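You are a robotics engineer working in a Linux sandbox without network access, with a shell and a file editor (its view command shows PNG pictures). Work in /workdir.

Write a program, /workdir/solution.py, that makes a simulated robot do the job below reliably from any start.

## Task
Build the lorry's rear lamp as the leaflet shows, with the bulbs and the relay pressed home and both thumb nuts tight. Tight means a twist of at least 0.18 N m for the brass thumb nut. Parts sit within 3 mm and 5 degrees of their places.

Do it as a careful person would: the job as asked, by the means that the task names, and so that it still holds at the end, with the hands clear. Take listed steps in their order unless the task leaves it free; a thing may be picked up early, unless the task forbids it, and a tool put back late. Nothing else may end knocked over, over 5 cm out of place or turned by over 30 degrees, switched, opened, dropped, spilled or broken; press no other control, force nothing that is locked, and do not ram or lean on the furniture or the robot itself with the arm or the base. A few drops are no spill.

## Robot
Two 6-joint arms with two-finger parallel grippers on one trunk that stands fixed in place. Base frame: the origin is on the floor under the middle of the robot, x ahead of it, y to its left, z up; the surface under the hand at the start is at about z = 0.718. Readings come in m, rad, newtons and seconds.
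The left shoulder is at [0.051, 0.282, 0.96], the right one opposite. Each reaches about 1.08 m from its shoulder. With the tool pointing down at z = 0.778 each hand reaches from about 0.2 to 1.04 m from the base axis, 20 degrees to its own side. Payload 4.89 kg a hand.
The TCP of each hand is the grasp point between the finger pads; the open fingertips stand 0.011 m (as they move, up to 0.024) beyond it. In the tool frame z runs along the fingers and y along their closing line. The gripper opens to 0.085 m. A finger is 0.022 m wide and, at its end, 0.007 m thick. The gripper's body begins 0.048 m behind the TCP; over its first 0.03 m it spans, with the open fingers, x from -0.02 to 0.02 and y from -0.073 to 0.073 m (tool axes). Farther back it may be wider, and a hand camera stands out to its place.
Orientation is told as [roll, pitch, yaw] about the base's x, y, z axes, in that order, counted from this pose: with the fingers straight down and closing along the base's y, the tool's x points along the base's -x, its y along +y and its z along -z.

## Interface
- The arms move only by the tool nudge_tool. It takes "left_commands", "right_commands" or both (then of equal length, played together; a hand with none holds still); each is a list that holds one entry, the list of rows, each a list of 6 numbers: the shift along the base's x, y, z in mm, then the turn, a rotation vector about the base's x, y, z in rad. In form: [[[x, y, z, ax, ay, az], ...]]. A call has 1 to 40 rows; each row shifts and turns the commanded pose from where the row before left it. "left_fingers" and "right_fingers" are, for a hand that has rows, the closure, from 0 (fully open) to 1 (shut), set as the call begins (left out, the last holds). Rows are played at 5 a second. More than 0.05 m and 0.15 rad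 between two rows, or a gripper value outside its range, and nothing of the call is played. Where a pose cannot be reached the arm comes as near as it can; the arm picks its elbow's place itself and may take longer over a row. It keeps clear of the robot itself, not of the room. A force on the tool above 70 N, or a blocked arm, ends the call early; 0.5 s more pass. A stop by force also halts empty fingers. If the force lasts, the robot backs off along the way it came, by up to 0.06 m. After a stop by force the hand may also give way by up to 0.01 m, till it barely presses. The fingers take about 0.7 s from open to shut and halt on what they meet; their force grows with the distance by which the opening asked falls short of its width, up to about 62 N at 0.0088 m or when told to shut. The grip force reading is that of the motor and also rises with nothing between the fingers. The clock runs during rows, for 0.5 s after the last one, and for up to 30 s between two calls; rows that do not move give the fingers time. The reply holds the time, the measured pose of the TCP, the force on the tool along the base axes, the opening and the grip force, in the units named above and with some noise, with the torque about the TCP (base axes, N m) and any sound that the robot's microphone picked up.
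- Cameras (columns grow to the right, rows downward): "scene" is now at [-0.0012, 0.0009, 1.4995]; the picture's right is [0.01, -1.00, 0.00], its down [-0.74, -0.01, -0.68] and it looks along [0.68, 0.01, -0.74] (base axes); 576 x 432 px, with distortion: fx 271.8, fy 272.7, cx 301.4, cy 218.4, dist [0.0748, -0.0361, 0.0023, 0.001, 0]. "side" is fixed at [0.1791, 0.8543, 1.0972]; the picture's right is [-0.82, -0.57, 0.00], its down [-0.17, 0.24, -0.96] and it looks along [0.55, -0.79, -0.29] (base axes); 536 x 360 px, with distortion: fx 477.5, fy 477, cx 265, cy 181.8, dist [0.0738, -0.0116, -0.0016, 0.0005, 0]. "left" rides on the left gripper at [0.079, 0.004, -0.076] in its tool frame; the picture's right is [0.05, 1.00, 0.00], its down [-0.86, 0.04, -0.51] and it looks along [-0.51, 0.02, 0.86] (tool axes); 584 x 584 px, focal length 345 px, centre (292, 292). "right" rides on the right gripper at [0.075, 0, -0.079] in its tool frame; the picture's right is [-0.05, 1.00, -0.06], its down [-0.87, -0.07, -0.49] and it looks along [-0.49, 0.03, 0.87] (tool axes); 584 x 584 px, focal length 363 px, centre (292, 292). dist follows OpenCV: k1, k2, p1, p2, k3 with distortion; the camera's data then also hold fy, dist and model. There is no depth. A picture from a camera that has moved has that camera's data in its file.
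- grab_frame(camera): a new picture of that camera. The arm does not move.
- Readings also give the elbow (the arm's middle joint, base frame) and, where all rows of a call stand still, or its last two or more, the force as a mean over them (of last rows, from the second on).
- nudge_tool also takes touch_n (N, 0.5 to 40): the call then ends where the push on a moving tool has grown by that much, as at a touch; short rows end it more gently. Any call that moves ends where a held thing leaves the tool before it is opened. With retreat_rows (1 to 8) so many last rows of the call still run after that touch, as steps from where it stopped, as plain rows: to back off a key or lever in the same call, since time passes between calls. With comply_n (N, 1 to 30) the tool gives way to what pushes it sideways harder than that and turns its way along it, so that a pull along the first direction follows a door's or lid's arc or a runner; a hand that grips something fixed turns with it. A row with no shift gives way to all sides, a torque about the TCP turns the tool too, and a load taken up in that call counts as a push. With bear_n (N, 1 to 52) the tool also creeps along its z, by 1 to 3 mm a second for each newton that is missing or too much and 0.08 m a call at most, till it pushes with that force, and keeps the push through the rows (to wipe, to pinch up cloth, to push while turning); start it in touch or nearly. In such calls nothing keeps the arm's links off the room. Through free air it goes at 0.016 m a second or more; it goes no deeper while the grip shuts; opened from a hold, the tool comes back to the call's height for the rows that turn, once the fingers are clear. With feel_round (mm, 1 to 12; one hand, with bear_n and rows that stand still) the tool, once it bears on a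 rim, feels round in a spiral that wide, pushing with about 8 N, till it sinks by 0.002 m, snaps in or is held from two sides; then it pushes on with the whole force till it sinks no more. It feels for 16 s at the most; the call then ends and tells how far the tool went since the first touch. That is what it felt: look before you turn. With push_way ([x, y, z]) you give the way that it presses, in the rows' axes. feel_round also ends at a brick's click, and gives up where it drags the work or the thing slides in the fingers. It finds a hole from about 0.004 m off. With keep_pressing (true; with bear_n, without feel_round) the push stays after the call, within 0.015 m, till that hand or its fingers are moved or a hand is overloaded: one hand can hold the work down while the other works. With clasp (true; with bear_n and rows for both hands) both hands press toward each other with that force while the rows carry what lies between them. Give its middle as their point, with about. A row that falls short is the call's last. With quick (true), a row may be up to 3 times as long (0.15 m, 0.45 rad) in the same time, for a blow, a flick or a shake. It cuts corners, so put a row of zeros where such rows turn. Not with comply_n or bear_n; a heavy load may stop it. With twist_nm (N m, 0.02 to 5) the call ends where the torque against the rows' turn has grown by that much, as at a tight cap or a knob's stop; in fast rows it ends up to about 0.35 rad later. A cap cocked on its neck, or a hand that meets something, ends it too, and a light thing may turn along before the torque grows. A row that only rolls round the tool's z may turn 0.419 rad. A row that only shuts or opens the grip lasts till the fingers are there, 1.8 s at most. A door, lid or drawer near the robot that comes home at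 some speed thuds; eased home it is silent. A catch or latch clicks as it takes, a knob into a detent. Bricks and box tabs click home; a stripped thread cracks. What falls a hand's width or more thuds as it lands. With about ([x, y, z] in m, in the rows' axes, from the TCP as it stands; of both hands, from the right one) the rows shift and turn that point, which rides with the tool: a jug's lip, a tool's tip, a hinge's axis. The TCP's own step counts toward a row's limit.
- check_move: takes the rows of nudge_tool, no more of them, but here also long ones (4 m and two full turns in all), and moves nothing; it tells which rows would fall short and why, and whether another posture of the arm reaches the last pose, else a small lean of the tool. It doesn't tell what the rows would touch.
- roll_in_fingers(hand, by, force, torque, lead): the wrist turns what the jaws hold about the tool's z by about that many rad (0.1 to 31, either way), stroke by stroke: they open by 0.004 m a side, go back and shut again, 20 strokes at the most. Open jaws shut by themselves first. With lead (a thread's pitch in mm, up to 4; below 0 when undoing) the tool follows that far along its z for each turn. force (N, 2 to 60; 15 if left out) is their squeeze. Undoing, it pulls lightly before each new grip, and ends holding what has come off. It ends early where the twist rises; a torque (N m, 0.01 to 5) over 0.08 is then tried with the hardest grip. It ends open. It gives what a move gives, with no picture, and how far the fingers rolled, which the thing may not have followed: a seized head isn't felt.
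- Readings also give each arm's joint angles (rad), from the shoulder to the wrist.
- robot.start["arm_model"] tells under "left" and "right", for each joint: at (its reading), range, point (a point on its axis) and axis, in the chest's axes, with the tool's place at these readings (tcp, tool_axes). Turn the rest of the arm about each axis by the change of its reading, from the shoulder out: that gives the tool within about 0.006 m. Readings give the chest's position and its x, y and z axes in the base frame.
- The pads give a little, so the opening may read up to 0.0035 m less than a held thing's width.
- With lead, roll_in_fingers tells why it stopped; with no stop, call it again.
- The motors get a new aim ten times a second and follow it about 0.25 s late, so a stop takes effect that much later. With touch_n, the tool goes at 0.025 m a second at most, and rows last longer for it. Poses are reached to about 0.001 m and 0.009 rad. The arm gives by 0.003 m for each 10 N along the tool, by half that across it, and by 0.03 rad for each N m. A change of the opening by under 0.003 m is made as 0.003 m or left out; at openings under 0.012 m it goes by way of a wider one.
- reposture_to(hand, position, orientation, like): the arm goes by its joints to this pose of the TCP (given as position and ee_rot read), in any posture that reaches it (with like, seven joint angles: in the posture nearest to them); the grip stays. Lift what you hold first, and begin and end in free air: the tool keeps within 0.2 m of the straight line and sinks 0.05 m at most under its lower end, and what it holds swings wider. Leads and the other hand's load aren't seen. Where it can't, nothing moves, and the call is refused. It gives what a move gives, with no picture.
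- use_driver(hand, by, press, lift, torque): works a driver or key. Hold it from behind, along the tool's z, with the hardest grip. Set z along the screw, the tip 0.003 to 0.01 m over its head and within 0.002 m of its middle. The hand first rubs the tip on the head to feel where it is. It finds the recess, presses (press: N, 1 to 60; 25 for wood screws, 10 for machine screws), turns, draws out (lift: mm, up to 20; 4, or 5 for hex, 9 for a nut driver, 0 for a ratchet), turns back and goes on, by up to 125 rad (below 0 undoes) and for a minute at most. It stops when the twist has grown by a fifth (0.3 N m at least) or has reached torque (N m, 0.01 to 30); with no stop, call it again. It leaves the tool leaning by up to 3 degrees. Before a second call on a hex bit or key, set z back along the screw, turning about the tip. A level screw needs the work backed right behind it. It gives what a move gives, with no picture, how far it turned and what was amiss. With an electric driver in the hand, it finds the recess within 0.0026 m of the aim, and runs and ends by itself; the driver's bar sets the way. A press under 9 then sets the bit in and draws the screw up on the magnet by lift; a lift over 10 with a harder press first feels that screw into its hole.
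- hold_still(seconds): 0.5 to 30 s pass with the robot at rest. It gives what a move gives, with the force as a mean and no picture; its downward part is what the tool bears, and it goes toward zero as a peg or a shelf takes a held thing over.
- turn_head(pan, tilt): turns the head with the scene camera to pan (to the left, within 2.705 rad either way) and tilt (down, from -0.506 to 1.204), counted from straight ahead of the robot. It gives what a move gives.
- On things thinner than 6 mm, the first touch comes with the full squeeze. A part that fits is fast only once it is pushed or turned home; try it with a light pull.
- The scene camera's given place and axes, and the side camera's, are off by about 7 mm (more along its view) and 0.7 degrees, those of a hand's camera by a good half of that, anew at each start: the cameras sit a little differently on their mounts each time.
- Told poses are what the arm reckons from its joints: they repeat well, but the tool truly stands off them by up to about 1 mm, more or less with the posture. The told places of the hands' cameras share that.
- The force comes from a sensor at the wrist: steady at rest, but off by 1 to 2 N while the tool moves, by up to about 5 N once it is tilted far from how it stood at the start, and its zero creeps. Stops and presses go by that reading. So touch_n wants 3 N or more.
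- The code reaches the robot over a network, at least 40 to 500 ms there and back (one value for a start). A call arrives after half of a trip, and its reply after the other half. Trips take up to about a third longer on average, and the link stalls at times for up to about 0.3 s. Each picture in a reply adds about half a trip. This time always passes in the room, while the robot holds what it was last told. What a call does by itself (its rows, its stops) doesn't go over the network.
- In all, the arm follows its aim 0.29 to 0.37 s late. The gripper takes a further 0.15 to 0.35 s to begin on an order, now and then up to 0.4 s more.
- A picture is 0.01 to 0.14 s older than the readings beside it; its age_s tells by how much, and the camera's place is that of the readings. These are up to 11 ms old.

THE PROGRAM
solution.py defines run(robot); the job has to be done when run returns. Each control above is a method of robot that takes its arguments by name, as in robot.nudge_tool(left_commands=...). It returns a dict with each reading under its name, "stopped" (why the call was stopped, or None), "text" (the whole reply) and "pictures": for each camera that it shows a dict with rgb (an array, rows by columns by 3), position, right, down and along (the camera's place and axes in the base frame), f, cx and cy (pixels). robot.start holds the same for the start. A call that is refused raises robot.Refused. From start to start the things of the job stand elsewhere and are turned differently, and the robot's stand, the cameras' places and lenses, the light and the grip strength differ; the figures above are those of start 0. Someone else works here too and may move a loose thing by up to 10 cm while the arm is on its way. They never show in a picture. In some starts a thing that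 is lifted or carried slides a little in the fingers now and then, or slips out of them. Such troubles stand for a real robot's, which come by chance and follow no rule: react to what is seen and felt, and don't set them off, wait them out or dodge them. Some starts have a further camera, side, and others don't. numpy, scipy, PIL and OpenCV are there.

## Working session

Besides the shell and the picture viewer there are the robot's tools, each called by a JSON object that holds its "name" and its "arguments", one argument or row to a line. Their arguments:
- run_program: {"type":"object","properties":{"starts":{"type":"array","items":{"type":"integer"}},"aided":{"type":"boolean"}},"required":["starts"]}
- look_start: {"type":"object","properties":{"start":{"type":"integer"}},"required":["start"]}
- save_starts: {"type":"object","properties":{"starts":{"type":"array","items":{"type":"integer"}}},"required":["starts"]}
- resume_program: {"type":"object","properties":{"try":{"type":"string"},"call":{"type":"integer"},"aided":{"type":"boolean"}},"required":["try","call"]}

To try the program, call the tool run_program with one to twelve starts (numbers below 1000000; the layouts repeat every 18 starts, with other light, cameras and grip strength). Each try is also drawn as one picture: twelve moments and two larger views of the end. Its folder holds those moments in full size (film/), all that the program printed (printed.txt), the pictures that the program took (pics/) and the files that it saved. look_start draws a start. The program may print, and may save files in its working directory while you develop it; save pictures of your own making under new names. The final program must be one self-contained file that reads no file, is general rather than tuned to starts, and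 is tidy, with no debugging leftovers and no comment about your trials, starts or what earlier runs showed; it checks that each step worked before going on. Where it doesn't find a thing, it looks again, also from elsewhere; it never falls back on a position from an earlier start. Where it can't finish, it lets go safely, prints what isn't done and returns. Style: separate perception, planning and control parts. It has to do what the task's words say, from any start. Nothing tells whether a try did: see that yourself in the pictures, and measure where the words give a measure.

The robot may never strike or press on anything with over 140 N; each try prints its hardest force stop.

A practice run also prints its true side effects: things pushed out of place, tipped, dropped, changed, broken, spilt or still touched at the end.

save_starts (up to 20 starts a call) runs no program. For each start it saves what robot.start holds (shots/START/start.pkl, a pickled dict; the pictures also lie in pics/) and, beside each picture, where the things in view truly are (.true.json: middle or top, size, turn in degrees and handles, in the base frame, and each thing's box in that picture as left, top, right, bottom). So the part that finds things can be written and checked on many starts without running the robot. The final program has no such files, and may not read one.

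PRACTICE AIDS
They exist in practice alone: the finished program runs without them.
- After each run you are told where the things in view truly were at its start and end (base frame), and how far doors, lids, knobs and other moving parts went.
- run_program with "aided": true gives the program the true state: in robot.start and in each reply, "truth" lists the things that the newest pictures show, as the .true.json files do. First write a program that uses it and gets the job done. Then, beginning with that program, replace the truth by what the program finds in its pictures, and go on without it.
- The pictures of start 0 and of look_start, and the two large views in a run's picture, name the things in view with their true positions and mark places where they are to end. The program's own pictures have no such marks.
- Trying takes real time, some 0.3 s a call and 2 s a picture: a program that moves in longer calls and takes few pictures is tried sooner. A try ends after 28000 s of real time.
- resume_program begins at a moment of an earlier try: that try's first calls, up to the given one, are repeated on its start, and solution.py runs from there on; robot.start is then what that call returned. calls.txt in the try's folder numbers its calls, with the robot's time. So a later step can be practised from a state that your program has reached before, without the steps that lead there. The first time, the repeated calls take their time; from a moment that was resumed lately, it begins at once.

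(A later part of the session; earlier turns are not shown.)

{"name": "run_program", "arguments": {
  "starts": [212,213,214,215,216,217,218,219,220,221,222,223]
}}

```text
start 212: the program ran to its end; ended at 1306 s after 566 calls; force stops 0; side effects: none; picture: runs/030_start212/film.png
truly, at the start (base frame, m): lamp reflector middle [0.924, 0.324, 0.736], turned -163.0 degrees; amber lamp lens middle [0.599, -0.221, 0.742], turned 124.0 degrees; lamp reflector middle [0.989, 0.386, 0.727], turned -59.0 degrees; red lamp lens middle [0.839, -0.264, 0.751], turned 50.0 degrees; lamp reflector middle [0.924, 0.213, 0.736], turned -111.0 degrees; white lamp lens middle [0.737, -0.368, 0.751], turned 173.0 degrees; chrome lamp bezel middle [0.925, 0.031, 0.738], turned 104.0 degrees; lamp bulb middle [0.746, 0.292, 0.734], turned 68.0 degrees; lamp bulb middle [0.82, 0.283, 0.734], turned 4.0 degrees; lamp bulb middle [0.638, 0.388, 0.725], turned 111.0 degrees; brass thumb nut middle [0.629, -0.081, 0.722], turned 14.0 degrees; brass thumb nut middle [0.96, -0.276, 0.731], turned -156.0 degrees; flasher relay middle [0.935, -0.371, 0.737], turned -114.0 degrees; rear lamp housing middle [0.763, -0.004, 0.744], turned -87.0 degrees; lamp kit board middle [0.815, -0.002, 0.727], turned -87.0 degrees
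truly, at the end (base frame, m): lamp reflector middle [0.783, 0.075, 0.751], turned 158.0 degrees; amber lamp lens middle [0.783, 0.075, 0.766], turned 147.0 degrees; lamp reflector middle [0.786, -0.003, 0.751], turned -30.0 degrees; red lamp lens middle [0.786, -0.002, 0.766], turned 114.0 degrees; lamp reflector middle [0.79, -0.08, 0.751], turned 178.0 degrees; white lamp lens middle [0.789, -0.08, 0.766], turned -112.0 degrees; chrome lamp bezel middle [0.787, -0.002, 0.748], turned 92.0 degrees; lamp bulb middle [0.787, -0.003, 0.762], turned 147.0 degrees; lamp bulb middle [0.783, 0.074, 0.762], turned 70.0 degrees; lamp bulb middle [0.79, -0.08, 0.762], turned 27.0 degrees; brass thumb nut middle [0.78, 0.138, 0.76], turned -72.0 degrees; brass thumb nut middle [0.793, -0.144, 0.76], turned -160.0 degrees; flasher relay middle [0.725, -0.045, 0.756], turned -87.0 degrees; teal bike shorts middle [0.806, -0.574, 0.748], its own corners (two of the hem, then the upper outer ends) [[0.758, -0.566, 0.716], [0.769, -0.684, 0.716], [0.879, -0.692, 0.719], [0.897, -0.541, 0.718]], the middle of its top edge [0.831, -0.649, 0.716], 19% lying open
truly, parts that move: brown carton back top flap turns from 90 (shut) to 0 (open) degrees: 0 at the start, 0 to 0 on the way, 0 at the end
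The lamp is built.

start 213: the program ran to its end; ended at 1759 s after 711 calls; force stops 0; side effects: none; picture: runs/030_start213/film.png
truly, at the start (base frame, m): lamp reflector middle [0.802, 0.347, 0.74], turned -128.0 degrees; amber lamp lens middle [0.659, -0.389, 0.755], turned -150.0 degrees; lamp reflector middle [0.83, 0.268, 0.74], turned -76.0 degrees; red lamp lens middle [0.764, -0.341, 0.755], turned 38.0 degrees; lamp reflector middle [0.887, 0.305, 0.74], turned 19.0 degrees; white lamp lens middle [0.603, -0.252, 0.752], turned 41.0 degrees; chrome lamp bezel middle [0.891, -0.045, 0.742], turned 105.0 degrees; lamp bulb middle [0.646, 0.306, 0.729], turned 37.0 degrees; lamp bulb middle [0.811, 0.172, 0.738], turned -66.0 degrees; lamp bulb middle [0.609, 0.022, 0.729], turned -142.0 degrees; brass thumb nut middle [0.842, -0.407, 0.735], turned 153.0 degrees; brass thumb nut middle [0.884, -0.215, 0.735], turned 95.0 degrees; flasher relay middle [0.891, -0.394, 0.741], turned -46.0 degrees; rear lamp housing middle [0.735, -0.014, 0.748], turned -94.0 degrees
truly, at the end (base frame, m): lamp reflector middle [0.763, 0.064, 0.756], turned -141.0 degrees; amber lamp lens middle [0.869, 0.062, 0.76], turned -97.0 degrees; lamp reflector middle [0.753, -0.094, 0.756], turned 159.0 degrees; red lamp lens middle [0.932, 0.006, 0.754], turned -65.0 degrees; lamp reflector middle [0.758, -0.015, 0.756], turned -48.0 degrees; white lamp lens middle [0.881, -0.091, 0.764], turned 116.0 degrees; chrome lamp bezel middle [0.758, -0.014, 0.752], turned 86.0 degrees; lamp bulb middle [0.752, -0.093, 0.766], turned 91.0 degrees; lamp bulb middle [0.758, -0.015, 0.766], turned 47.0 degrees; lamp bulb middle [0.764, 0.064, 0.766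], turned 37.0 degrees; brass thumb nut middle [0.748, -0.158, 0.764], turned 17.0 degrees; brass thumb nut middle [0.769, 0.129, 0.764], turned 64.0 degrees; flasher relay middle [0.691, -0.049, 0.76], turned -94.0 degrees; teal bike shorts middle [0.704, -0.584, 0.751], its own corners (two of the hem, then the upper outer ends) [[0.657, -0.57, 0.72], [0.654, -0.688, 0.72], [0.761, -0.71, 0.723], [0.799, -0.564, 0.721]], the middle of its top edge [0.719, -0.662, 0.72], 19% lying open
truly, parts that move: brown carton left wall turns from 90 (shut) to 0 (open) degrees: 2 at the start, 2 to 2 on the way, 2 at the end
The lamp is built.

start 214: the program ran to its end; ended at 1249 s after 537 calls; force stops 0; side effects: none; picture: runs/030_start214/film.png
truly, at the start (base frame, m): lamp reflector middle [1.007, 0.358, 0.739], turned 89.0 degrees; amber lamp lens middle [0.707, -0.385, 0.756], turned -142.0 degrees; lamp reflector middle [0.596, -0.01, 0.733], turned 132.0 degrees; red lamp lens middle [0.713, -0.282, 0.756], turned 125.0 degrees; lamp reflector middle [0.602, 0.158, 0.733], turned 93.0 degrees; white lamp lens middle [0.833, -0.334, 0.756], turned 74.0 degrees; chrome lamp bezel middle [0.934, -0.049, 0.744], turned -104.0 degrees; lamp bulb middle [0.94, 0.161, 0.739], turned -97.0 degrees; lamp bulb middle [0.909, 0.38, 0.731], turned -163.0 degrees; lamp bulb middle [0.709, 0.307, 0.735], turned -135.0 degrees; brass thumb nut middle [0.877, -0.396, 0.736], turned -58.0 degrees; brass thumb nut middle [0.848, -0.255, 0.736], turned -88.0 degrees; flasher relay middle [0.963, -0.298, 0.743], turned -37.0 degrees; rear lamp housing middle [0.79, -0.024, 0.75], turned -93.0 degrees
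truly, at the end (base frame, m): lamp reflector middle [0.808, -0.102, 0.757], turned -16.0 degrees; amber lamp lens middle [0.817, 0.054, 0.772], turned -113.0 degrees; lamp reflector middle [0.813, -0.024, 0.757], turned 149.0 degrees; red lamp lens middle [0.812, -0.023, 0.772], turned 171.0 degrees; lamp reflector middle [0.817, 0.054, 0.757], turned 60.0 degrees; white lamp lens middle [0.807, -0.102, 0.772], turned 119.0 degrees; chrome lamp bezel middle [0.812, -0.024, 0.754], turned -93.0 degrees; lamp bulb middle [0.818, 0.054, 0.768], turned 56.0 degrees; lamp bulb middle [0.813, -0.025, 0.768], turned 146.0 degrees; lamp bulb middle [0.808, -0.103, 0.768], turned 174.0 degrees; brass thumb nut middle [0.804, -0.167, 0.766], turned -62.0 degrees; brass thumb nut middle [0.821, 0.118, 0.766], turned -60.0 degrees; flasher relay middle [0.746, -0.06, 0.762], turned -94.0 degrees; teal bike shorts middle [0.77, -0.595, 0.753], its own corners (two of the hem, then the upper outer ends) [[0.723, -0.582, 0.721], [0.722, -0.7, 0.721], [0.83, -0.72, 0.725], [0.864, -0.572, 0.723]], the middle of its top edge [0.787, -0.672, 0.721], 19% lying open
truly, parts that move: brown carton left bottom flap turns from 90 (shut) to 0 (open) degrees: 0 at the start, 0 to 0 on the way, 0 at the end; brown carton back wall turns from 90 (shut) to 0 (open) degrees: 178 at the start, 178 to 178 on the way, 178 at the end; brown carton back bottom flap turns from 90 (shut) to 0 (open) degrees: 0 at the start, 0 to 0 on the way, 0 at the end
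The lamp is built.

start 215: the program ran to its end; ended at 1449 s after 607 calls; force stops 0; side effects: none; picture: runs/030_start215/film.png
truly, at the start (base frame, m): lamp reflector middle [0.6, 0.409, 0.743], turned 107.0 degrees; amber lamp lens middle [0.676, -0.233, 0.757], turned -114.0 degrees; lamp reflector middle [0.898, 0.55, 0.734], turned -9.0 degrees; red lamp lens middle [0.877, -0.303, 0.748], turned 31.0 degrees; lamp reflector middle [0.56, 0.513, 0.734], turned -23.0 degrees; white lamp lens middle [0.725, -0.11, 0.757], turned 79.0 degrees; chrome lamp bezel middle [0.848, 0.12, 0.745], turned -87.0 degrees; lamp bulb middle [0.592, 0.292, 0.735], turned -146.0 degrees; lamp bulb middle [0.716, 0.459, 0.741], turned -70.0 degrees; lamp bulb middle [0.709, 0.531, 0.732], turned -18.0 degrees; brass thumb nut middle [0.818, -0.07, 0.737], turned 126.0 degrees; brass thumb nut middle [0.963, -0.242, 0.729], turned -89.0 degrees; flasher relay middle [0.946, -0.164, 0.735], turned -117.0 degrees; rear lamp housing middle [0.701, 0.113, 0.75], turned -87.0 degrees; teal bike shorts middle [0.739, -0.457, 0.755], its own corners (two of the hem, then the upper outer ends) [[0.691, -0.449, 0.723], [0.702, -0.566, 0.723], [0.812, -0.575, 0.726], [0.83, -0.425, 0.725]], the middle of its top edge [0.764, -0.532, 0.723], 19% lying open; lamp kit board middle [0.752, 0.116, 0.734], turned -87.0 degrees
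truly, at the end (base frame, m): lamp reflector middle [0.721, 0.19, 0.758], turned 82.0 degrees; amber lamp lens middle [0.72, 0.191, 0.772], turned -76.0 degrees; lamp reflector middle [0.727, 0.039, 0.758], turned -103.0 degrees; red lamp lens middle [0.723, 0.115, 0.772], turned 91.0 degrees; lamp reflector middle [0.723, 0.115, 0.758], turned -50.0 degrees; white lamp lens middle [0.726, 0.04, 0.772], turned 116.0 degrees; chrome lamp bezel middle [0.723, 0.115, 0.754], turned 92.0 degrees; lamp bulb middle [0.727, 0.039, 0.768], turned 163.0 degrees; lamp bulb middle [0.721, 0.19, 0.768], turned -37.0 degrees; lamp bulb middle [0.724, 0.115, 0.768], turned 133.0 degrees; brass thumb nut middle [0.73, -0.023, 0.766], turned -157.0 degrees; brass thumb nut middle [0.718, 0.252, 0.766], turned 114.0 degrees; flasher relay middle [0.663, 0.074, 0.762], turned -87.0 degrees; teal bike shorts middle [0.738, -0.456, 0.753], its own corners (two of the hem, then the upper outer ends) [[0.691, -0.449, 0.723], [0.702, -0.566, 0.723], [0.812, -0.575, 0.726], [0.83, -0.425, 0.725]], the middle of its top edge [0.764, -0.532, 0.723], 19% lying open; folded orange bike shorts middle [0.587, -0.789, 0.746], turned 4.0 degrees; folded black bike shorts middle [0.591, -0.808, 0.729], turned 1.0 degrees
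truly, parts that move: brown carton back bottom flap turns from 90 (shut) to 0 (open) degrees: 0 at the start, 0 to 0 on the way, 0 at the end
The lamp is built.

start 216: the program ran to its end; ended at 1076 s after 574 calls; force stops 0; side effects: none; picture: runs/030_start216/film.png
truly, at the start (base frame, m): lamp reflector middle [0.588, 0.426, 0.73], turned -58.0 degrees; amber lamp lens middle [0.709, -0.231, 0.753], turned 52.0 degrees; lamp reflector middle [0.616, 0.201, 0.736], turned -85.0 degrees; red lamp lens middle [0.826, -0.382, 0.749], turned 133.0 degrees; lamp reflector middle [0.844, 0.259, 0.739], turned -158.0 degrees; white lamp lens middle [0.535, -0.123, 0.745], turned 85.0 degrees; chrome lamp bezel middle [0.885, 0.019, 0.741], turned -85.0 degrees; lamp bulb middle [0.739, 0.274, 0.737], turned 150.0 degrees; lamp bulb middle [0.919, 0.302, 0.728], turned -42.0 degrees; lamp bulb middle [0.548, 0.291, 0.728], turned -22.0 degrees; brass thumb nut middle [0.6, 0.041, 0.725], turned -36.0 degrees; brass thumb nut middle [0.831, -0.253, 0.734], turned 45.0 degrees; flasher relay middle [0.957, -0.391, 0.731], turned -53.0 degrees; rear lamp housing middle [0.737, 0.006, 0.747], turned -85.0 degrees; lamp kit board middle [0.788, 0.01, 0.73], turned -85.0 degrees
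truly, at the end (base frame, m): lamp reflector middle [0.707, 0.069, 0.754], turned -48.0 degrees; amber lamp lens middle [0.706, 0.069, 0.768], turned 108.0 degrees; lamp reflector middle [0.801, -0.05, 0.754], turned -101.0 degrees; red lamp lens middle [0.754, 0.01, 0.768], turned 167.0 degrees; lamp reflector middle [0.754, 0.009, 0.754], turned 167.0 degrees; white lamp lens middle [0.8, -0.051, 0.768], turned 170.0 degrees; chrome lamp bezel middle [0.754, 0.009, 0.751], turned -52.0 degrees; lamp bulb middle [0.754, 0.009, 0.764], turned -161.0 degrees; lamp bulb middle [0.801, -0.05, 0.764], turned 164.0 degrees; lamp bulb middle [0.707, 0.069, 0.764], turned -82.0 degrees; brass thumb nut middle [0.6, 0.041, 0.725], turned -36.0 degrees; brass thumb nut middle [0.831, -0.253, 0.734], turned 45.0 degrees; flasher relay middle [0.957, -0.391, 0.731], turned -53.0 degrees; teal bike shorts middle [0.799, -0.562, 0.751], its own corners (two of the hem, then the upper outer ends) [[0.751, -0.556, 0.719], [0.767, -0.673, 0.719], [0.877, -0.678, 0.723], [0.889, -0.526, 0.721]], the middle of its top edge [0.827, -0.637, 0.719], 19% lying open
Stopped: the lamp's housing is no longer to be seen.
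Not done: bezel, left thumb nut, right thumb nut, relay.

start 217: the program ran to its end; ended at 1254 s after 544 calls; force stops 0; side effects: none; picture: runs/030_start217/film.png
truly, at the start (base frame, m): lamp reflector middle [0.465, 0.272, 0.732], turned 5.0 degrees; amber lamp lens middle [0.723, -0.404, 0.755], turned -169.0 degrees; lamp reflector middle [0.687, 0.163, 0.741], turned -173.0 degrees; red lamp lens middle [0.959, -0.422, 0.75], turned 152.0 degrees; lamp reflector middle [0.906, 0.194, 0.732], turned -38.0 degrees; white lamp lens middle [0.512, -0.255, 0.746], turned 132.0 degrees; chrome lamp bezel middle [0.858, -0.085, 0.743], turned 104.0 degrees; lamp bulb middle [0.577, -0.157, 0.73], turned -150.0 degrees; lamp bulb middle [0.727, 0.298, 0.73], turned 123.0 degrees; lamp bulb middle [0.697, 0.302, 0.73], turned -144.0 degrees; brass thumb nut middle [0.774, -0.511, 0.727], turned -116.0 degrees; brass thumb nut middle [0.845, -0.567, 0.727], turned -40.0 degrees; flasher relay middle [0.851, -0.284, 0.742], turned -131.0 degrees; rear lamp housing middle [0.703, -0.115, 0.748], turned -84.0 degrees; lamp kit board middle [0.754, -0.109, 0.732], turned -84.0 degrees
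truly, at the end (base frame, m): lamp reflector middle [0.717, -0.037, 0.756], turned -21.0 degrees; amber lamp lens middle [0.717, -0.036, 0.77], turned -110.0 degrees; lamp reflector middle [0.734, -0.185, 0.756], turned 164.0 degrees; red lamp lens middle [0.725, -0.11, 0.77], turned -169.0 degrees; lamp reflector middle [0.725, -0.111, 0.756], turned -77.0 degrees; white lamp lens middle [0.734, -0.185, 0.77], turned -174.0 degrees; chrome lamp bezel middle [0.726, -0.111, 0.752], turned -83.0 degrees; lamp bulb middle [0.717, -0.037, 0.766], turned -143.0 degrees; lamp bulb middle [0.726, -0.111, 0.766], turned 164.0 degrees; lamp bulb middle [0.734, -0.186, 0.766], turned 105.0 degrees; brass thumb nut middle [0.71, 0.025, 0.764], turned 153.0 degrees; brass thumb nut middle [0.741, -0.247, 0.764], turned -9.0 degrees; flasher relay middle [0.669, -0.155, 0.76], turned -84.0 degrees
truly, parts that move: brown carton back wall turns from 90 (shut) to 0 (open) degrees: 178 at the start, 178 to 178 on the way, 178 at the end
The lamp is built.

start 218: the program ran to its end; ended at 1677 s after 715 calls; force stops 0; side effects: none; picture: runs/030_start218/film.png
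truly, at the start (base frame, m): lamp reflector middle [0.827, 0.376, 0.725], turned 173.0 degrees; amber lamp lens middle [0.849, -0.431, 0.748], turned -146.0 degrees; lamp reflector middle [0.658, 0.092, 0.725], turned -43.0 degrees; red lamp lens middle [0.758, -0.393, 0.748], turned 86.0 degrees; lamp reflector middle [0.964, 0.226, 0.734], turned -171.0 degrees; white lamp lens middle [0.644, -0.295, 0.744], turned -4.0 degrees; chrome lamp bezel middle [0.931, -0.06, 0.736], turned 81.0 degrees; lamp bulb middle [0.872, 0.14, 0.731], turned 119.0 degrees; lamp bulb middle [0.9, 0.263, 0.731], turned -56.0 degrees; lamp bulb middle [0.817, 0.135, 0.731], turned 170.0 degrees; brass thumb nut middle [0.936, -0.258, 0.728], turned -68.0 degrees; brass thumb nut middle [1.015, -0.355, 0.719], turned -147.0 degrees; flasher relay middle [0.822, -0.262, 0.735], turned -127.0 degrees; rear lamp housing middle [0.78, -0.062, 0.742], turned -93.0 degrees
truly, at the end (base frame, m): lamp reflector middle [0.803, -0.063, 0.749], turned 109.0 degrees; amber lamp lens middle [0.807, 0.017, 0.764], turned -115.0 degrees; lamp reflector middle [0.799, -0.142, 0.749], turned -24.0 degrees; red lamp lens middle [0.803, -0.063, 0.764], turned 141.0 degrees; lamp reflector middle [0.807, 0.017, 0.749], turned 166.0 degrees; white lamp lens middle [0.798, -0.142, 0.764], turned 63.0 degrees; chrome lamp bezel middle [0.802, -0.062, 0.746], turned 87.0 degrees; lamp bulb middle [0.803, -0.063, 0.76], turned 149.0 degrees; lamp bulb middle [0.807, 0.016, 0.76], turned 45.0 degrees; lamp bulb middle [0.799, -0.143, 0.76], turned 87.0 degrees; brass thumb nut middle [0.81, 0.082, 0.758], turned -67.0 degrees; brass thumb nut middle [0.796, -0.208, 0.758], turned 153.0 degrees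; flasher relay middle [0.736, -0.1, 0.754], turned -93.0 degrees; teal bike shorts middle [0.769, -0.633, 0.745], its own corners (two of the hem, then the upper outer ends) [[0.722, -0.621, 0.713], [0.723, -0.739, 0.713], [0.831, -0.758, 0.716], [0.863, -0.61, 0.715]], the middle of its top edge [0.787, -0.711, 0.713], 19% lying open
truly, parts that move: brown carton left bottom flap turns from 90 (shut) to 0 (open) degrees: 0 at the start, 0 to 0 on the way, 0 at the end; brown carton back wall turns from 90 (shut) to 0 (open) degrees: 178 at the start, 178 to 178 on the way, 178 at the end
The lamp is built.

start 219: the program ran to its end; ended at 1558 s after 548 calls; force stops 0; side effects: none; picture: runs/030_start219/film.png
truly, at the start (base frame, m): lamp reflector middle [0.709, 0.331, 0.727], turned 5.0 degrees; amber lamp lens middle [0.737, -0.388, 0.751], turned 175.0 degrees; lamp reflector middle [0.816, 0.203, 0.736], turned 149.0 degrees; red lamp lens middle [0.585, -0.472, 0.751], turned -80.0 degrees; lamp reflector middle [0.834, 0.332, 0.727], turned 130.0 degrees; white lamp lens middle [0.408, -0.187, 0.742], turned 149.0 degrees; chrome lamp bezel middle [0.847, -0.103, 0.738], turned 77.0 degrees; lamp bulb middle [0.563, 0.025, 0.725], turned -56.0 degrees; lamp bulb middle [0.918, 0.175, 0.728], turned 24.0 degrees; lamp bulb middle [0.655, 0.103, 0.734], turned 72.0 degrees; brass thumb nut middle [0.788, -0.286, 0.731], turned -54.0 degrees; brass thumb nut middle [0.865, -0.33, 0.731], turned 155.0 degrees; flasher relay middle [0.895, -0.47, 0.728], turned 155.0 degrees; rear lamp housing middle [0.686, -0.11, 0.744], turned -93.0 degrees; lamp kit board middle [0.739, -0.113, 0.727], turned -93.0 degrees
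truly, at the end (base frame, m): lamp reflector middle [0.714, -0.03, 0.752], turned -38.0 degrees; amber lamp lens middle [0.714, -0.03, 0.767], turned -157.0 degrees; lamp reflector middle [0.71, -0.11, 0.752], turned 58.0 degrees; red lamp lens middle [0.71, -0.109, 0.767], turned -23.0 degrees; lamp reflector middle [0.706, -0.19, 0.752], turned 65.0 degrees; white lamp lens middle [0.705, -0.189, 0.767], turned 176.0 degrees; chrome lamp bezel middle [0.71, -0.109, 0.748], turned 87.0 degrees; lamp bulb middle [0.714, -0.031, 0.763], turned -135.0 degrees; lamp bulb middle [0.706, -0.19, 0.763], turned 178.0 degrees; lamp bulb middle [0.71, -0.11, 0.763], turned 180.0 degrees; brass thumb nut middle [0.718, 0.035, 0.761], turned -38.0 degrees; brass thumb nut middle [0.702, -0.256, 0.761], turned 146.0 degrees; flasher relay middle [0.642, -0.147, 0.757], turned -93.0 degrees; teal bike shorts middle [0.669, -0.681, 0.747], its own corners (two of the hem, then the upper outer ends) [[0.622, -0.668, 0.716], [0.622, -0.786, 0.716], [0.73, -0.806, 0.719], [0.763, -0.658, 0.717]], the middle of its top edge [0.686, -0.758, 0.716], 19% lying open
truly, parts that move: brown carton back bottom flap turns from 90 (shut) to 0 (open) degrees: 0 at the start, 0 to 0 on the way, 0 at the end; brown carton back wall turns from 90 (shut) to 0 (open) degrees: 178 at the start, 178 to 178 on the way, 178 at the end
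The lamp is built.

start 220: the program ran to its end; ended at 1339 s after 563 calls; force stops 0; side effects: none; picture: runs/030_start220/film.png
truly, at the start (base frame, m): lamp reflector middle [0.821, 0.34, 0.738], turned 155.0 degrees; amber lamp lens middle [0.731, -0.199, 0.753], turned -114.0 degrees; lamp reflector middle [0.843, 0.498, 0.729], turned -28.0 degrees; red lamp lens middle [0.857, -0.354, 0.75], turned -16.0 degrees; lamp reflector middle [0.954, 0.434, 0.735], turned -59.0 degrees; white lamp lens middle [0.62, -0.056, 0.744], turned -149.0 degrees; chrome lamp bezel middle [0.917, 0.066, 0.74], turned -93.0 degrees; lamp bulb middle [0.663, 0.464, 0.727], turned 95.0 degrees; lamp bulb middle [0.778, 0.243, 0.736], turned -63.0 degrees; lamp bulb middle [0.716, 0.236, 0.736], turned 15.0 degrees; brass thumb nut middle [1.07, -0.26, 0.724], turned -129.0 degrees; brass thumb nut middle [0.844, -0.183, 0.732], turned -82.0 degrees; flasher relay middle [0.939, -0.355, 0.73], turned -172.0 degrees; rear lamp housing middle [0.775, 0.036, 0.746], turned -86.0 degrees; lamp kit board middle [0.827, 0.039, 0.729], turned -86.0 degrees
truly, at the end (base frame, m): lamp reflector middle [0.798, 0.037, 0.753], turned 28.0 degrees; amber lamp lens middle [0.792, 0.115, 0.768], turned -87.0 degrees; lamp reflector middle [0.793, 0.116, 0.753], turned -66.0 degrees; red lamp lens middle [0.798, 0.037, 0.768], turned 4.0 degrees; lamp reflector middle [0.803, -0.04, 0.753], turned -159.0 degrees; white lamp lens middle [0.803, -0.04, 0.768], turned -108.0 degrees; chrome lamp bezel middle [0.798, 0.037, 0.75], turned -86.0 degrees; lamp bulb middle [0.792, 0.116, 0.764], turned 147.0 degrees; lamp bulb middle [0.803, -0.04, 0.764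], turned 153.0 degrees; lamp bulb middle [0.798, 0.038, 0.764], turned 158.0 degrees; brass thumb nut middle [0.788, 0.18, 0.762], turned 20.0 degrees; brass thumb nut middle [0.808, -0.105, 0.762], turned 149.0 degrees; flasher relay middle [0.736, -0.006, 0.758], turned -86.0 degrees
truly, parts that move: brown carton left bottom flap turns from 90 (shut) to 0 (open) degrees: 0 at the start, 0 to 0 on the way, 0 at the end; brown carton back wall turns from 90 (shut) to 0 (open) degrees: 178 at the start, 178 to 178 on the way, 178 at the end
The lamp is built.

start 221: the program ran to its end; ended at 1413 s after 564 calls; force stops 0; side effects: none; picture: runs/030_start221/film.png
truly, at the start (base frame, m): lamp reflector middle [0.67, 0.367, 0.732], turned 37.0 degrees; amber lamp lens middle [0.809, -0.353, 0.75], turned -140.0 degrees; lamp reflector middle [0.935, 0.221, 0.736], turned -178.0 degrees; red lamp lens middle [0.645, -0.327, 0.75], turned 20.0 degrees; lamp reflector middle [0.779, 0.448, 0.727], turned -95.0 degrees; white lamp lens middle [0.623, -0.209, 0.747], turned -92.0 degrees; chrome lamp bezel middle [0.916, -0.029, 0.738], turned 105.0 degrees; lamp bulb middle [0.696, 0.23, 0.734], turned -176.0 degrees; lamp bulb middle [0.848, 0.178, 0.734], turned -54.0 degrees; lamp bulb middle [0.795, 0.331, 0.734], turned 140.0 degrees; brass thumb nut middle [0.974, -0.348, 0.721], turned -179.0 degrees; brass thumb nut middle [0.903, -0.385, 0.73], turned 134.0 degrees; flasher relay middle [0.888, -0.442, 0.728], turned 43.0 degrees; teal bike shorts middle [0.72, -0.581, 0.747], its own corners (two of the hem, then the upper outer ends) [[0.674, -0.567, 0.715], [0.67, -0.685, 0.715], [0.777, -0.708, 0.719], [0.815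, -0.561, 0.717]], the middle of its top edge [0.735, -0.659, 0.715], 19% lying open; rear lamp housing middle [0.753, -0.011, 0.744], turned -95.0 degrees
truly, at the end (base frame, m): lamp reflector middle [0.772, -0.091, 0.751], turned -17.0 degrees; amber lamp lens middle [0.784, 0.066, 0.766], turned -95.0 degrees; lamp reflector middle [0.784, 0.066, 0.751], turned 132.0 degrees; red lamp lens middle [0.777, -0.013, 0.766], turned 63.0 degrees; lamp reflector middle [0.778, -0.013, 0.751], turned -174.0 degrees; white lamp lens middle [0.772, -0.091, 0.766], turned -26.0 degrees; chrome lamp bezel middle [0.778, -0.013, 0.748], turned 85.0 degrees; lamp bulb middle [0.771, -0.091, 0.762], turned 148.0 degrees; lamp bulb middle [0.778, -0.013, 0.762], turned 43.0 degrees; lamp bulb middle [0.784, 0.066, 0.762], turned 144.0 degrees; brass thumb nut middle [0.79, 0.131, 0.76], turned 148.0 degrees; brass thumb nut middle [0.766, -0.156, 0.76], turned 108.0 degrees; flasher relay middle [0.71, -0.046, 0.756], turned -95.0 degrees; teal bike shorts middle [0.72, -0.581, 0.747], its own corners (two of the hem, then the upper outer ends) [[0.674, -0.567, 0.715], [0.67, -0.685, 0.715], [0.777, -0.708, 0.719], [0.815, -0.561, 0.717]], the middle of its top edge [0.735, -0.659, 0.715], 19% lying open
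truly, parts that move: brown carton back bottom flap turns from 90 (shut) to 0 (open) degrees: 0 at the start, 0 to 0 on the way, 0 at the end
The lamp is built.

start 222: the program ran to its end; ended at 1213 s after 535 calls; force stops 0; side effects: none; picture: runs/030_start222/film.png
truly, at the start (base frame, m): lamp reflector middle [0.408, 0.238, 0.728], turned -95.0 degrees; amber lamp lens middle [0.649, -0.099, 0.751], turned -114.0 degrees; lamp reflector middle [0.852, 0.562, 0.728], turned -103.0 degrees; red lamp lens middle [0.926, -0.158, 0.742], turned -73.0 degrees; lamp reflector middle [0.821, 0.341, 0.736], turned 138.0 degrees; white lamp lens middle [0.635, -0.192, 0.751], turned -179.0 degrees; chrome lamp bezel middle [0.798, 0.158, 0.738], turned 105.0 degrees; lamp bulb middle [0.904, 0.387, 0.726], turned -147.0 degrees; lamp bulb middle [0.534, 0.43, 0.726], turned -142.0 degrees; lamp bulb middle [0.662, 0.5, 0.734], turned -159.0 degrees; brass thumb nut middle [0.776, -0.093, 0.731], turned 130.0 degrees; brass thumb nut middle [0.715, -0.13, 0.731], turned 5.0 degrees; flasher relay middle [0.836, -0.245, 0.729], turned -149.0 degrees; rear lamp housing middle [0.658, 0.154, 0.744], turned -91.0 degrees; lamp kit board middle [0.71, 0.153, 0.727], turned -91.0 degrees; teal bike shorts middle [0.66, -0.417, 0.748], its own corners (two of the hem, then the upper outer ends) [[0.613, -0.406, 0.717], [0.616, -0.524, 0.717], [0.725, -0.54, 0.72], [0.753, -0.391, 0.718]], the middle of its top edge [0.68, -0.494, 0.717], 19% lying open
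truly, at the end (base frame, m): lamp reflector middle [0.683, 0.231, 0.752], turned -112.0 degrees; amber lamp lens middle [0.682, 0.23, 0.766], turned -108.0 degrees; lamp reflector middle [0.68, 0.078, 0.752], turned 145.0 degrees; red lamp lens middle [0.681, 0.155, 0.766], turned -90.0 degrees; lamp reflector middle [0.681, 0.155, 0.752], turned 99.0 degrees; white lamp lens middle [0.68, 0.078, 0.766], turned -137.0 degrees; chrome lamp bezel middle [0.681, 0.155, 0.748], turned 89.0 degrees; lamp bulb middle [0.681, 0.154, 0.762], turned 137.0 degrees; lamp bulb middle [0.68, 0.078, 0.762], turned -163.0 degrees; lamp bulb middle [0.683, 0.23, 0.762], turned 166.0 degrees; brass thumb nut middle [0.679, 0.015, 0.76], turned 45.0 degrees; brass thumb nut middle [0.684, 0.293, 0.76], turned -62.0 degrees; flasher relay middle [0.618, 0.117, 0.756], turned -91.0 degrees; teal bike shorts middle [0.66, -0.417, 0.748], its own corners (two of the hem, then the upper outer ends) [[0.613, -0.406, 0.717], [0.616, -0.524, 0.717], [0.725, -0.54, 0.72], [0.753, -0.391, 0.718]], the middle of its top edge [0.68, -0.494, 0.717], 19% lying open; folded orange bike shorts middle [0.487, -0.739, 0.739], turned 0.0 degrees; folded black bike shorts middle [0.49, -0.758, 0.723], turned -2.0 degrees
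truly, parts that move: brown carton back bottom flap turns from 90 (shut) to 0 (open) degrees: 0 at the start, 0 to 0 on the way, 0 at the end
The lamp is built.

start 223: the program ran to its end; ended at 1291 s after 536 calls; force stops 0; side effects: none; picture: runs/030_start223/film.png
truly, at the start (base frame, m): lamp reflector middle [0.665, 0.425, 0.73], turned 94.0 degrees; amber lamp lens middle [0.627, -0.394, 0.752], turned 62.0 degrees; lamp reflector middle [0.529, 0.196, 0.73], turned 144.0 degrees; red lamp lens middle [0.779, -0.408, 0.751], turned -81.0 degrees; lamp reflector middle [0.756, 0.444, 0.73], turned -140.0 degrees; white lamp lens middle [0.608, -0.216, 0.754], turned 11.0 degrees; chrome lamp bezel middle [0.846, -0.019, 0.741], turned 109.0 degrees; lamp bulb middle [0.8, 0.303, 0.737], turned -7.0 degrees; lamp bulb middle [0.662, 0.189, 0.737], turned 176.0 degrees; lamp bulb middle [0.882, 0.407, 0.728], turned -39.0 degrees; brass thumb nut middle [0.963, -0.405, 0.725], turned -9.0 degrees; brass thumb nut middle [0.852, -0.183, 0.734], turned -159.0 degrees; flasher relay middle [0.924, -0.267, 0.731], turned 120.0 degrees; rear lamp housing middle [0.691, -0.001, 0.747], turned -92.0 degrees; lamp kit board middle [0.744, -0.002, 0.73], turned -92.0 degrees
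truly, at the end (base frame, m): lamp reflector middle [0.712, -0.08, 0.755], turned 21.0 degrees; amber lamp lens middle [0.716, 0.079, 0.77], turned 166.0 degrees; lamp reflector middle [0.716, 0.078, 0.755], turned 121.0 degrees; red lamp lens middle [0.714, 0.0, 0.77], turned -82.0 degrees; lamp reflector middle [0.714, -0.001, 0.755], turned 153.0 degrees; white lamp lens middle [0.712, -0.079, 0.77], turned 44.0 degrees; chrome lamp bezel middle [0.714, 0.0, 0.751], turned 89.0 degrees; lamp bulb middle [0.716, 0.078, 0.766], turned 31.0 degrees; lamp bulb middle [0.714, -0.001, 0.766], turned 152.0 degrees; lamp bulb middle [0.713, -0.08, 0.766], turned 59.0 degrees; brass thumb nut middle [0.718, 0.143, 0.763], turned -28.0 degrees; brass thumb nut middle [0.711, -0.145, 0.763], turned 143.0 degrees; flasher relay middle [0.648, -0.039, 0.759], turned -92.0 degrees; teal bike shorts middle [0.686, -0.572, 0.75], its own corners (two of the hem, then the upper outer ends) [[0.639, -0.56, 0.719], [0.641, -0.678, 0.719], [0.75, -0.696, 0.722], [0.78, -0.547, 0.72]], the middle of its top edge [0.705, -0.649, 0.719], 19% lying open
The lamp is built.
```

View /workdir/runs/030_start213/film.png

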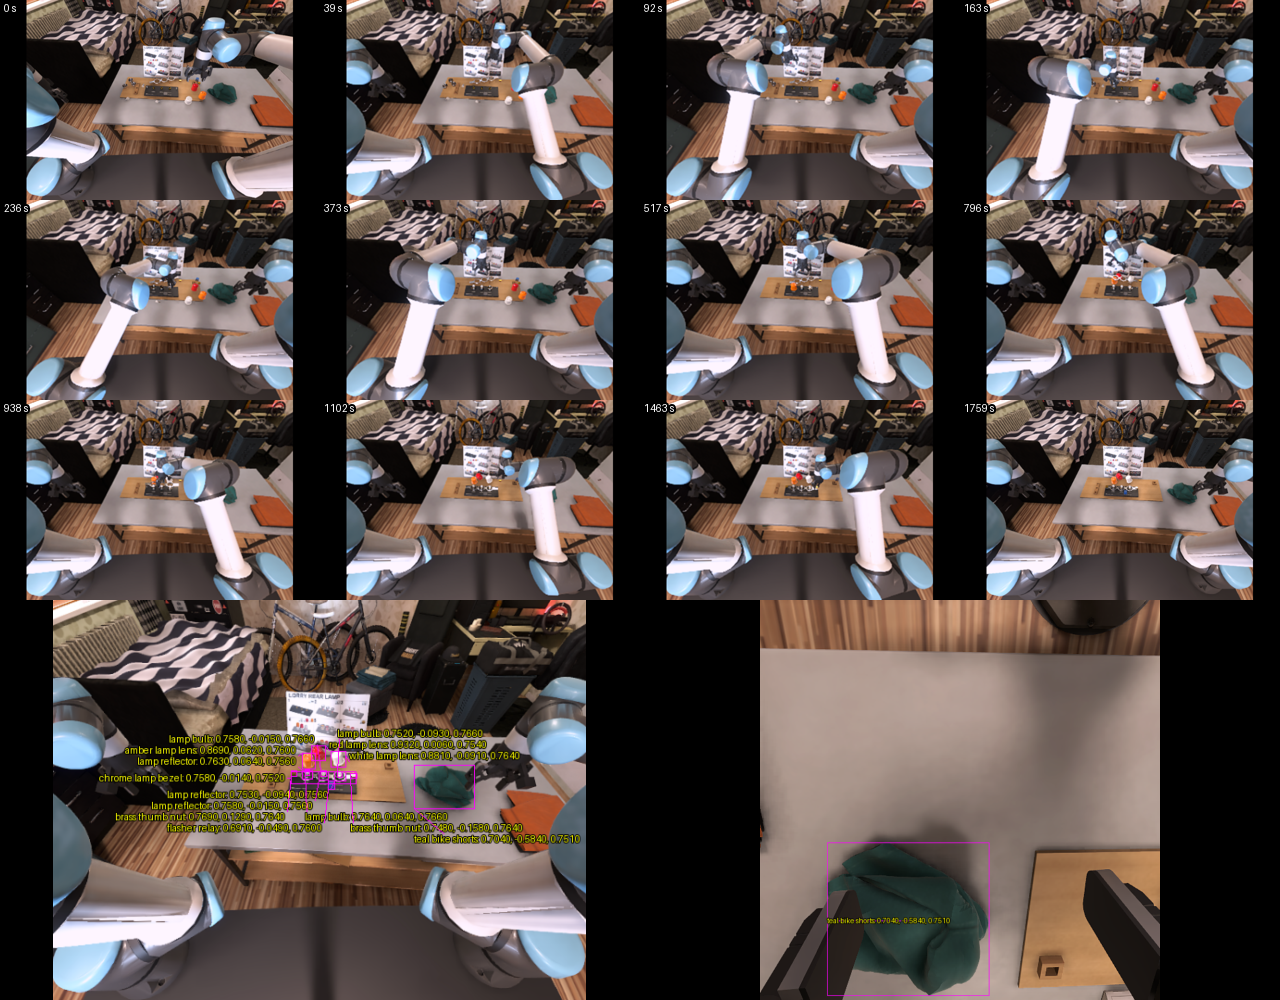

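View /workdir/runs/030_start216/film.png

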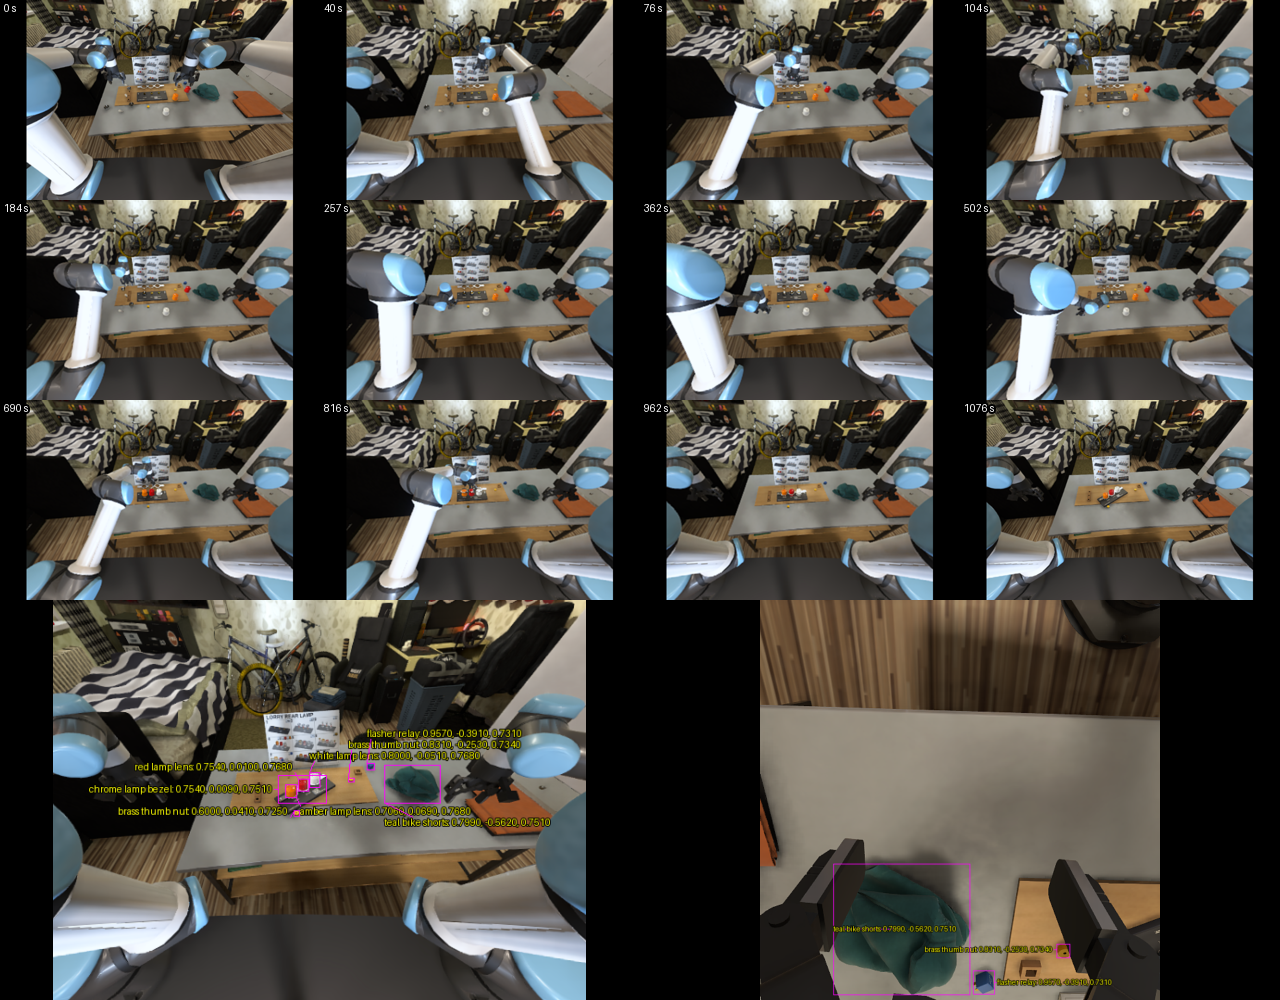

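```bash
cd /workdir && ls runs/030_start213 runs/030_start213/film; ls runs/030_start213/pics | wc -l; head -c 600 runs/030_start213/calls.txt; echo; cat dev/cl.sh; cat dev/sum.sh; cat dev/logger.py dev/trace.py
```

```text
runs/030_start213:
calls.txt
film
film.png
pics
printed.txt
solution.py

runs/030_start213/film:
00_0s.png
01_39s.png
02_92s.png
03_163s.png
04_236s.png
05_373s.png
06_517s.png
07_796s.png
08_938s.png
09_1102s.png
10_1463s.png
11_1759s.png
322
1 1.5 s nudge_tool
2 4.0 s nudge_tool
3 4.1 s grab_frame
4 8.3 s nudge_tool
5 8.3 s grab_frame
6 10.3 s nudge_tool
7 10.3 s grab_frame
8 12.7 s nudge_tool
9 12.8 s grab_frame
10 14.9 s nudge_tool
11 14.9 s grab_frame
12 17.5 s nudge_tool
13 17.5 s grab_frame
14 19.9 s nudge_tool
15 19.9 s grab_frame
16 22.9 s nudge_tool
17 22.9 s grab_frame
18 25.9 s nudge_tool
19 25.9 s grab_frame
20 28.7 s nudge_tool
21 28.8 s grab_frame
22 30.5 s nudge_tool
23 30.6 s grab_frame
24 32.7 s nudge_tool
25 32.8 s grab_frame
26 39.4 s nudge_tool
27 39.5 s grab_frame
28 42.0 s nudge_tool
29 42.1 s grab_frame
30 43
cd /workdir; awk -v a=$2 -v b=$3 '{ if ($1 ~ /^#/) n=substr($1,2)+0; if (n>=a && n<=b) print }' runs/$1/log.txt | grep -v grab_ | sed -e "s/the force on the tool changed by as much as was asked/TOUCH/; s/; the commanded pose is now the measured one//; s/stopped in row/@/; s/(left hand)//; s/(right hand)//; s/, 'push_way': .0, 0, -1.//; s/'the \(right\|left\) tool went since the first touch': //; s/nudge //; s/'//g; s/\(right\|left\)_fingers/f/; s/{stops so far[^}]*}//" | cut -c1-${4:-260}
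cd /workdir; B=$1; shift
for s in "$@"; do echo "#### $s"; grep -v '^ *#' runs/${B}_start$s/log.txt | python3 -c "
import sys,re
L=[l.rstrip() for l in sys.stdin]
def big(l,t):
    m=re.search(r'err\[([^\]]*)\]',l)
    return m and sum(float(x)**2 for x in m.group(1).split())>t*t
steps=[[]]
for l in L:
    if l.startswith('===='): steps.append([])
    steps[-1].append(l)
for l in steps[0]:
    if l.startswith('FOUND') and ('None' in l or big(l,14 if 'relay' in l else 5)) or l.startswith('!!') or l.startswith('SITE'): print(l[:150])
for st in steps[1:]:
    if any(l.startswith(('!!','NOTSEEN','SEARCH','Trace')) for l in st):
        for l in st:
            if not l.startswith(('SEEN','LETGO')) and not (l.startswith('HOUSING') and 'None' not in l): print(l[:130])
print('LOWER',' '.join(st[0].split()[2][:3]+':'+','.join(l.rstrip(' ]').split()[-1] for l in st if l.startswith('LOWER')) for st in steps[1:]))
print([l for l in L if l.startswith('HOUSING')][-1:])
"; done


import pickle as _pk
np.set_printoptions(precision=2,suppress=True,linewidth=220)
_LOG=open('log.txt','w')
def log(*a): print(*a,file=_LOG,flush=True)
class Logged:
    def __init__(s,r):
        s.all={}; s.r=r; s.Refused=r.Refused; s.n=0; s.f=open('calls.pkl','wb'); s.start=r.start; s.truth=r.start.get('truth'); s.dump('start',{},r.start)
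    def dump(s,name,kw,rep):
        rep=dict(rep)
        if rep.get('pictures'): rep['pictures']={c:dict(p,rgb=cv2.imencode('.png',np.ascontiguousarray(p['rgb']))[1]) for c,p in rep['pictures'].items()}
        _pk.dump((name,kw,rep),s.f); s.f.flush()
    def __getattr__(s,name):
        def f(**kw):
            rep=getattr(s.r,name)(**kw); s.n+=1; s.dump(name,kw,rep)
            if name=='grab_frame': s.truth=rep.get('truth'); s.all.update({(t['name'],tuple(t['centre'])):t for t in s.truth or []})
            h=kw.get('hand') or ('left' if 'left_commands' in kw else 'right' if 'right_commands' in kw else None)
            o={k:(round(v,3) if isinstance(v,float) else v) for k,v in kw.items() if 'commands' not in k and k!='hand'}
            t='  #%d %s %s'%(s.n,name[:5],o or '')
            if h and h+'_position' in rep:
                if h+'_commands' in kw: t+=' %drows'%len(kw[h+'_commands'][0])
                ex={k:v for k,v in rep.items() if not k.startswith(('left','right','chest','head','time','stopped','text','pictures','truth'))}
                t+=' %s t%.0f p%s r%s F%s T%s op%.1f g%.0f %s %s'%(h[0],rep['time'],np.array(rep[h+'_position'])*1000,np.round(np.array(rep[h+'_ee_rot'])/DEG,1),np.array(rep[h+'_wrist_force']),np.array(rep[h+'_wrist_torque']),rep[h+'_opening']*1000,rep[h+'_gripper_force'],ex or '',(rep['stopped'] or '').replace("; the commanded pose now lies on the row's line, as far along as the tool got",''))
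            log(' '.join(t.split()))
            return rep
        return f

import time as _time
MID={'bezel':5,'lens':28,'reflector':13,'relay':9.5,'thumb nut':7.5,'bulb':23.5}
_R=[None]; _SITE=[None]
def drawn(site,p): return site.frame.to_local(p)/site.kit.mm
def vs_truth(kind,pose):
    if pose is None: return 'None'
    site=_SITE[0]; m=pose.to_world([0,0,MID[kind.name]*site.kit.mm]); ts=[t for t in (_R[0].truth or []) if kind.name in t['name']]
    o='at%s t%.0f'%(drawn(site,m).round(1),angle_between(pose.z,EZ)/DEG)
    if ts:
        t=min(ts,key=lambda t:norm(m-t['centre'])); o+=' err%s T%s'%(((m-t['centre'])*1000).round(1),t['tilt'])
    return ' '.join(o.split())
def _wrap(owner,name,after=None,before=None):
    f=owner[name] if isinstance(owner,dict) else getattr(owner,name)
    def g(*a,**k):
        if before: before(*a,**k)
        t=_time.process_time()
        try: r=f(*a,**k)
        except (Mishap,Trouble) as e:
            log('!!',name,type(e).__name__,e,'#%d'%_R[0].n); raise
        if after: after(r,*a,**k)
        return r
    owner.__setitem__(name,g) if isinstance(owner,dict) else setattr(owner,name,g)
G=globals()
def _n(): return '#%d'%_R[0].n
def _ex(r,site,part,views): _SITE[0]=site; log('EXAMINE',_n(),part.kind.name,vs_truth(part.kind,r),'s%.2f'%match(part.kind.shape,r,views) if r else 'was '+vs_truth(part.kind,part.pose)); _keep('examine',kind=part.kind.name,guess=part.pose,pose=r)
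_wrap(G,'examine',_ex)
def _seen(r,kit,kind,pose,view):
    shape=kit.globe if kind is kit.bulb else kind.shape; ray=unit(kind.middle(pose)-view.eye.p); ac=unit(cross(ray,view.eye.y))
    P,s=fit(shape,pose,[view],freedoms([0.002*ac,0.002*cross(ray,ac)]))
    log('SEEN' if r else 'NOTSEEN',_n(),kind.name,vs_truth(kind,pose),'s%.2f'%s,((P.p-pose.p)*1000).round(1)); _keep('seen',kind=kind.name,pose=pose,r=r)
_wrap(G,'seen_at',_seen)
def _pl(p,arms,site,part,seat,shunned=()):
    log('PLAN',part.kind.name,p and '%s c%.1f tilt%d/%d w%.0f op%.0f/%.0f %s'%('LR'[arms.index(p.arm)],p.cost,round(angle_between(p.pick.tool.z,-EZ)/DEG),round(angle_between(p.put.tool.z,-EZ)/DEG),p.grip.width*1000,p.pick.opening*1000,p.put.opening*1000,'seat' if p.place is seat else drawn(site,p.place.pose.p).round()))
_wrap(G,'plan_transfer',_pl)
_KF=open('keep.pkl','wb')
def _keep(what,**k): _pk.dump((what,_R[0].n,{a:((b.p,b.R) if isinstance(b,Pose) else b) for a,b in k.items()}),_KF); _KF.flush()
def _su(site,sc):
    _SITE[0]=site; log('SITE',site.frame.p*1000,bearing(site.frame.x)/DEG,site.kit.scale,[h.bias*1000 for h in sc.arms.hands])
    _keep('site',frame=site.frame,scale=site.kit.scale,**{h.side:h.mount_error for h in sc.arms.hands},bias={h.side:h.bias for h in sc.arms.hands})
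    keep=_R[0].truth; _R[0].truth=list(_R[0].all.values())
    for p in site.parts: log('FOUND',p.kind.name,vs_truth(p.kind,p.pose))
    _R[0].truth=keep
_wrap(Scout,'set_up',_su)
_wrap(Scout,'measure_housing',lambda r,s,h:log('CAL',_n(),h.side,r[0].p*1000,bearing(r[0].x)/DEG,r[1]))
def _ca(r,site,parts,views,tiles,thorough=False):
    if _SITE[0] or thorough: _SITE[0]=site; log('SEARCH',_n(),thorough,parts[0].kind.name,[drawn(site,parts[0].kind.middle(p)).round().tolist() for p,_ in r[:3]])
_wrap(G,'candidates',_ca)
for _m in ('take','set_down','press_home','tighten','bring'): _wrap(Fitter,_m)
def _lb(s,hand,tool,place):
    if _R[0].truth is not None: hand.look(); log('INHAND',_n(),vs_truth(hand.part.kind,hand.tool@hand.held))
_wrap(Fitter,'lower',lambda r,s,hand,tool,place:log('LOWER',_n(),((hand.tool.p-tool.p)*1000).round(1)),_lb)
_wrap(Fitter,'draw_out',lambda r,s,hand,above:log('DRAW',_n(),r))
_wrap(Fitter,'let_go',before=lambda s:log('LETGO',_n()))
def _hn(r,site,views,reach):
    t=[t for t in (_R[0].truth or []) if 'housing' in t['name']]
    log('HOUSING',_n(),r and '%s %.2f s%.2f'%(drawn(site,r.p)[:2].round(1),wrap(bearing(r.x)-bearing(site.frame.x))/DEG,match(site.kit.housing,r,views)),t and drawn(site,np.array(t[0]['centre']))[:2].round(1)); _keep('housing',pose=r)
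_wrap(G,'housing_near',_hn)
_wrap(G,'do_step',before=lambda f,kind,colour,seat:log('==== STEP',kind.name,colour or '',_n(),'t%.0f'%f.arms.hands[0].readings['time']))
_run=run
def run(robot):
    _R[0]=Logged(robot)
    try: _run(_R[0])
    except Exception:
        import traceback; log(traceback.format_exc()); raise
    log('END')
```

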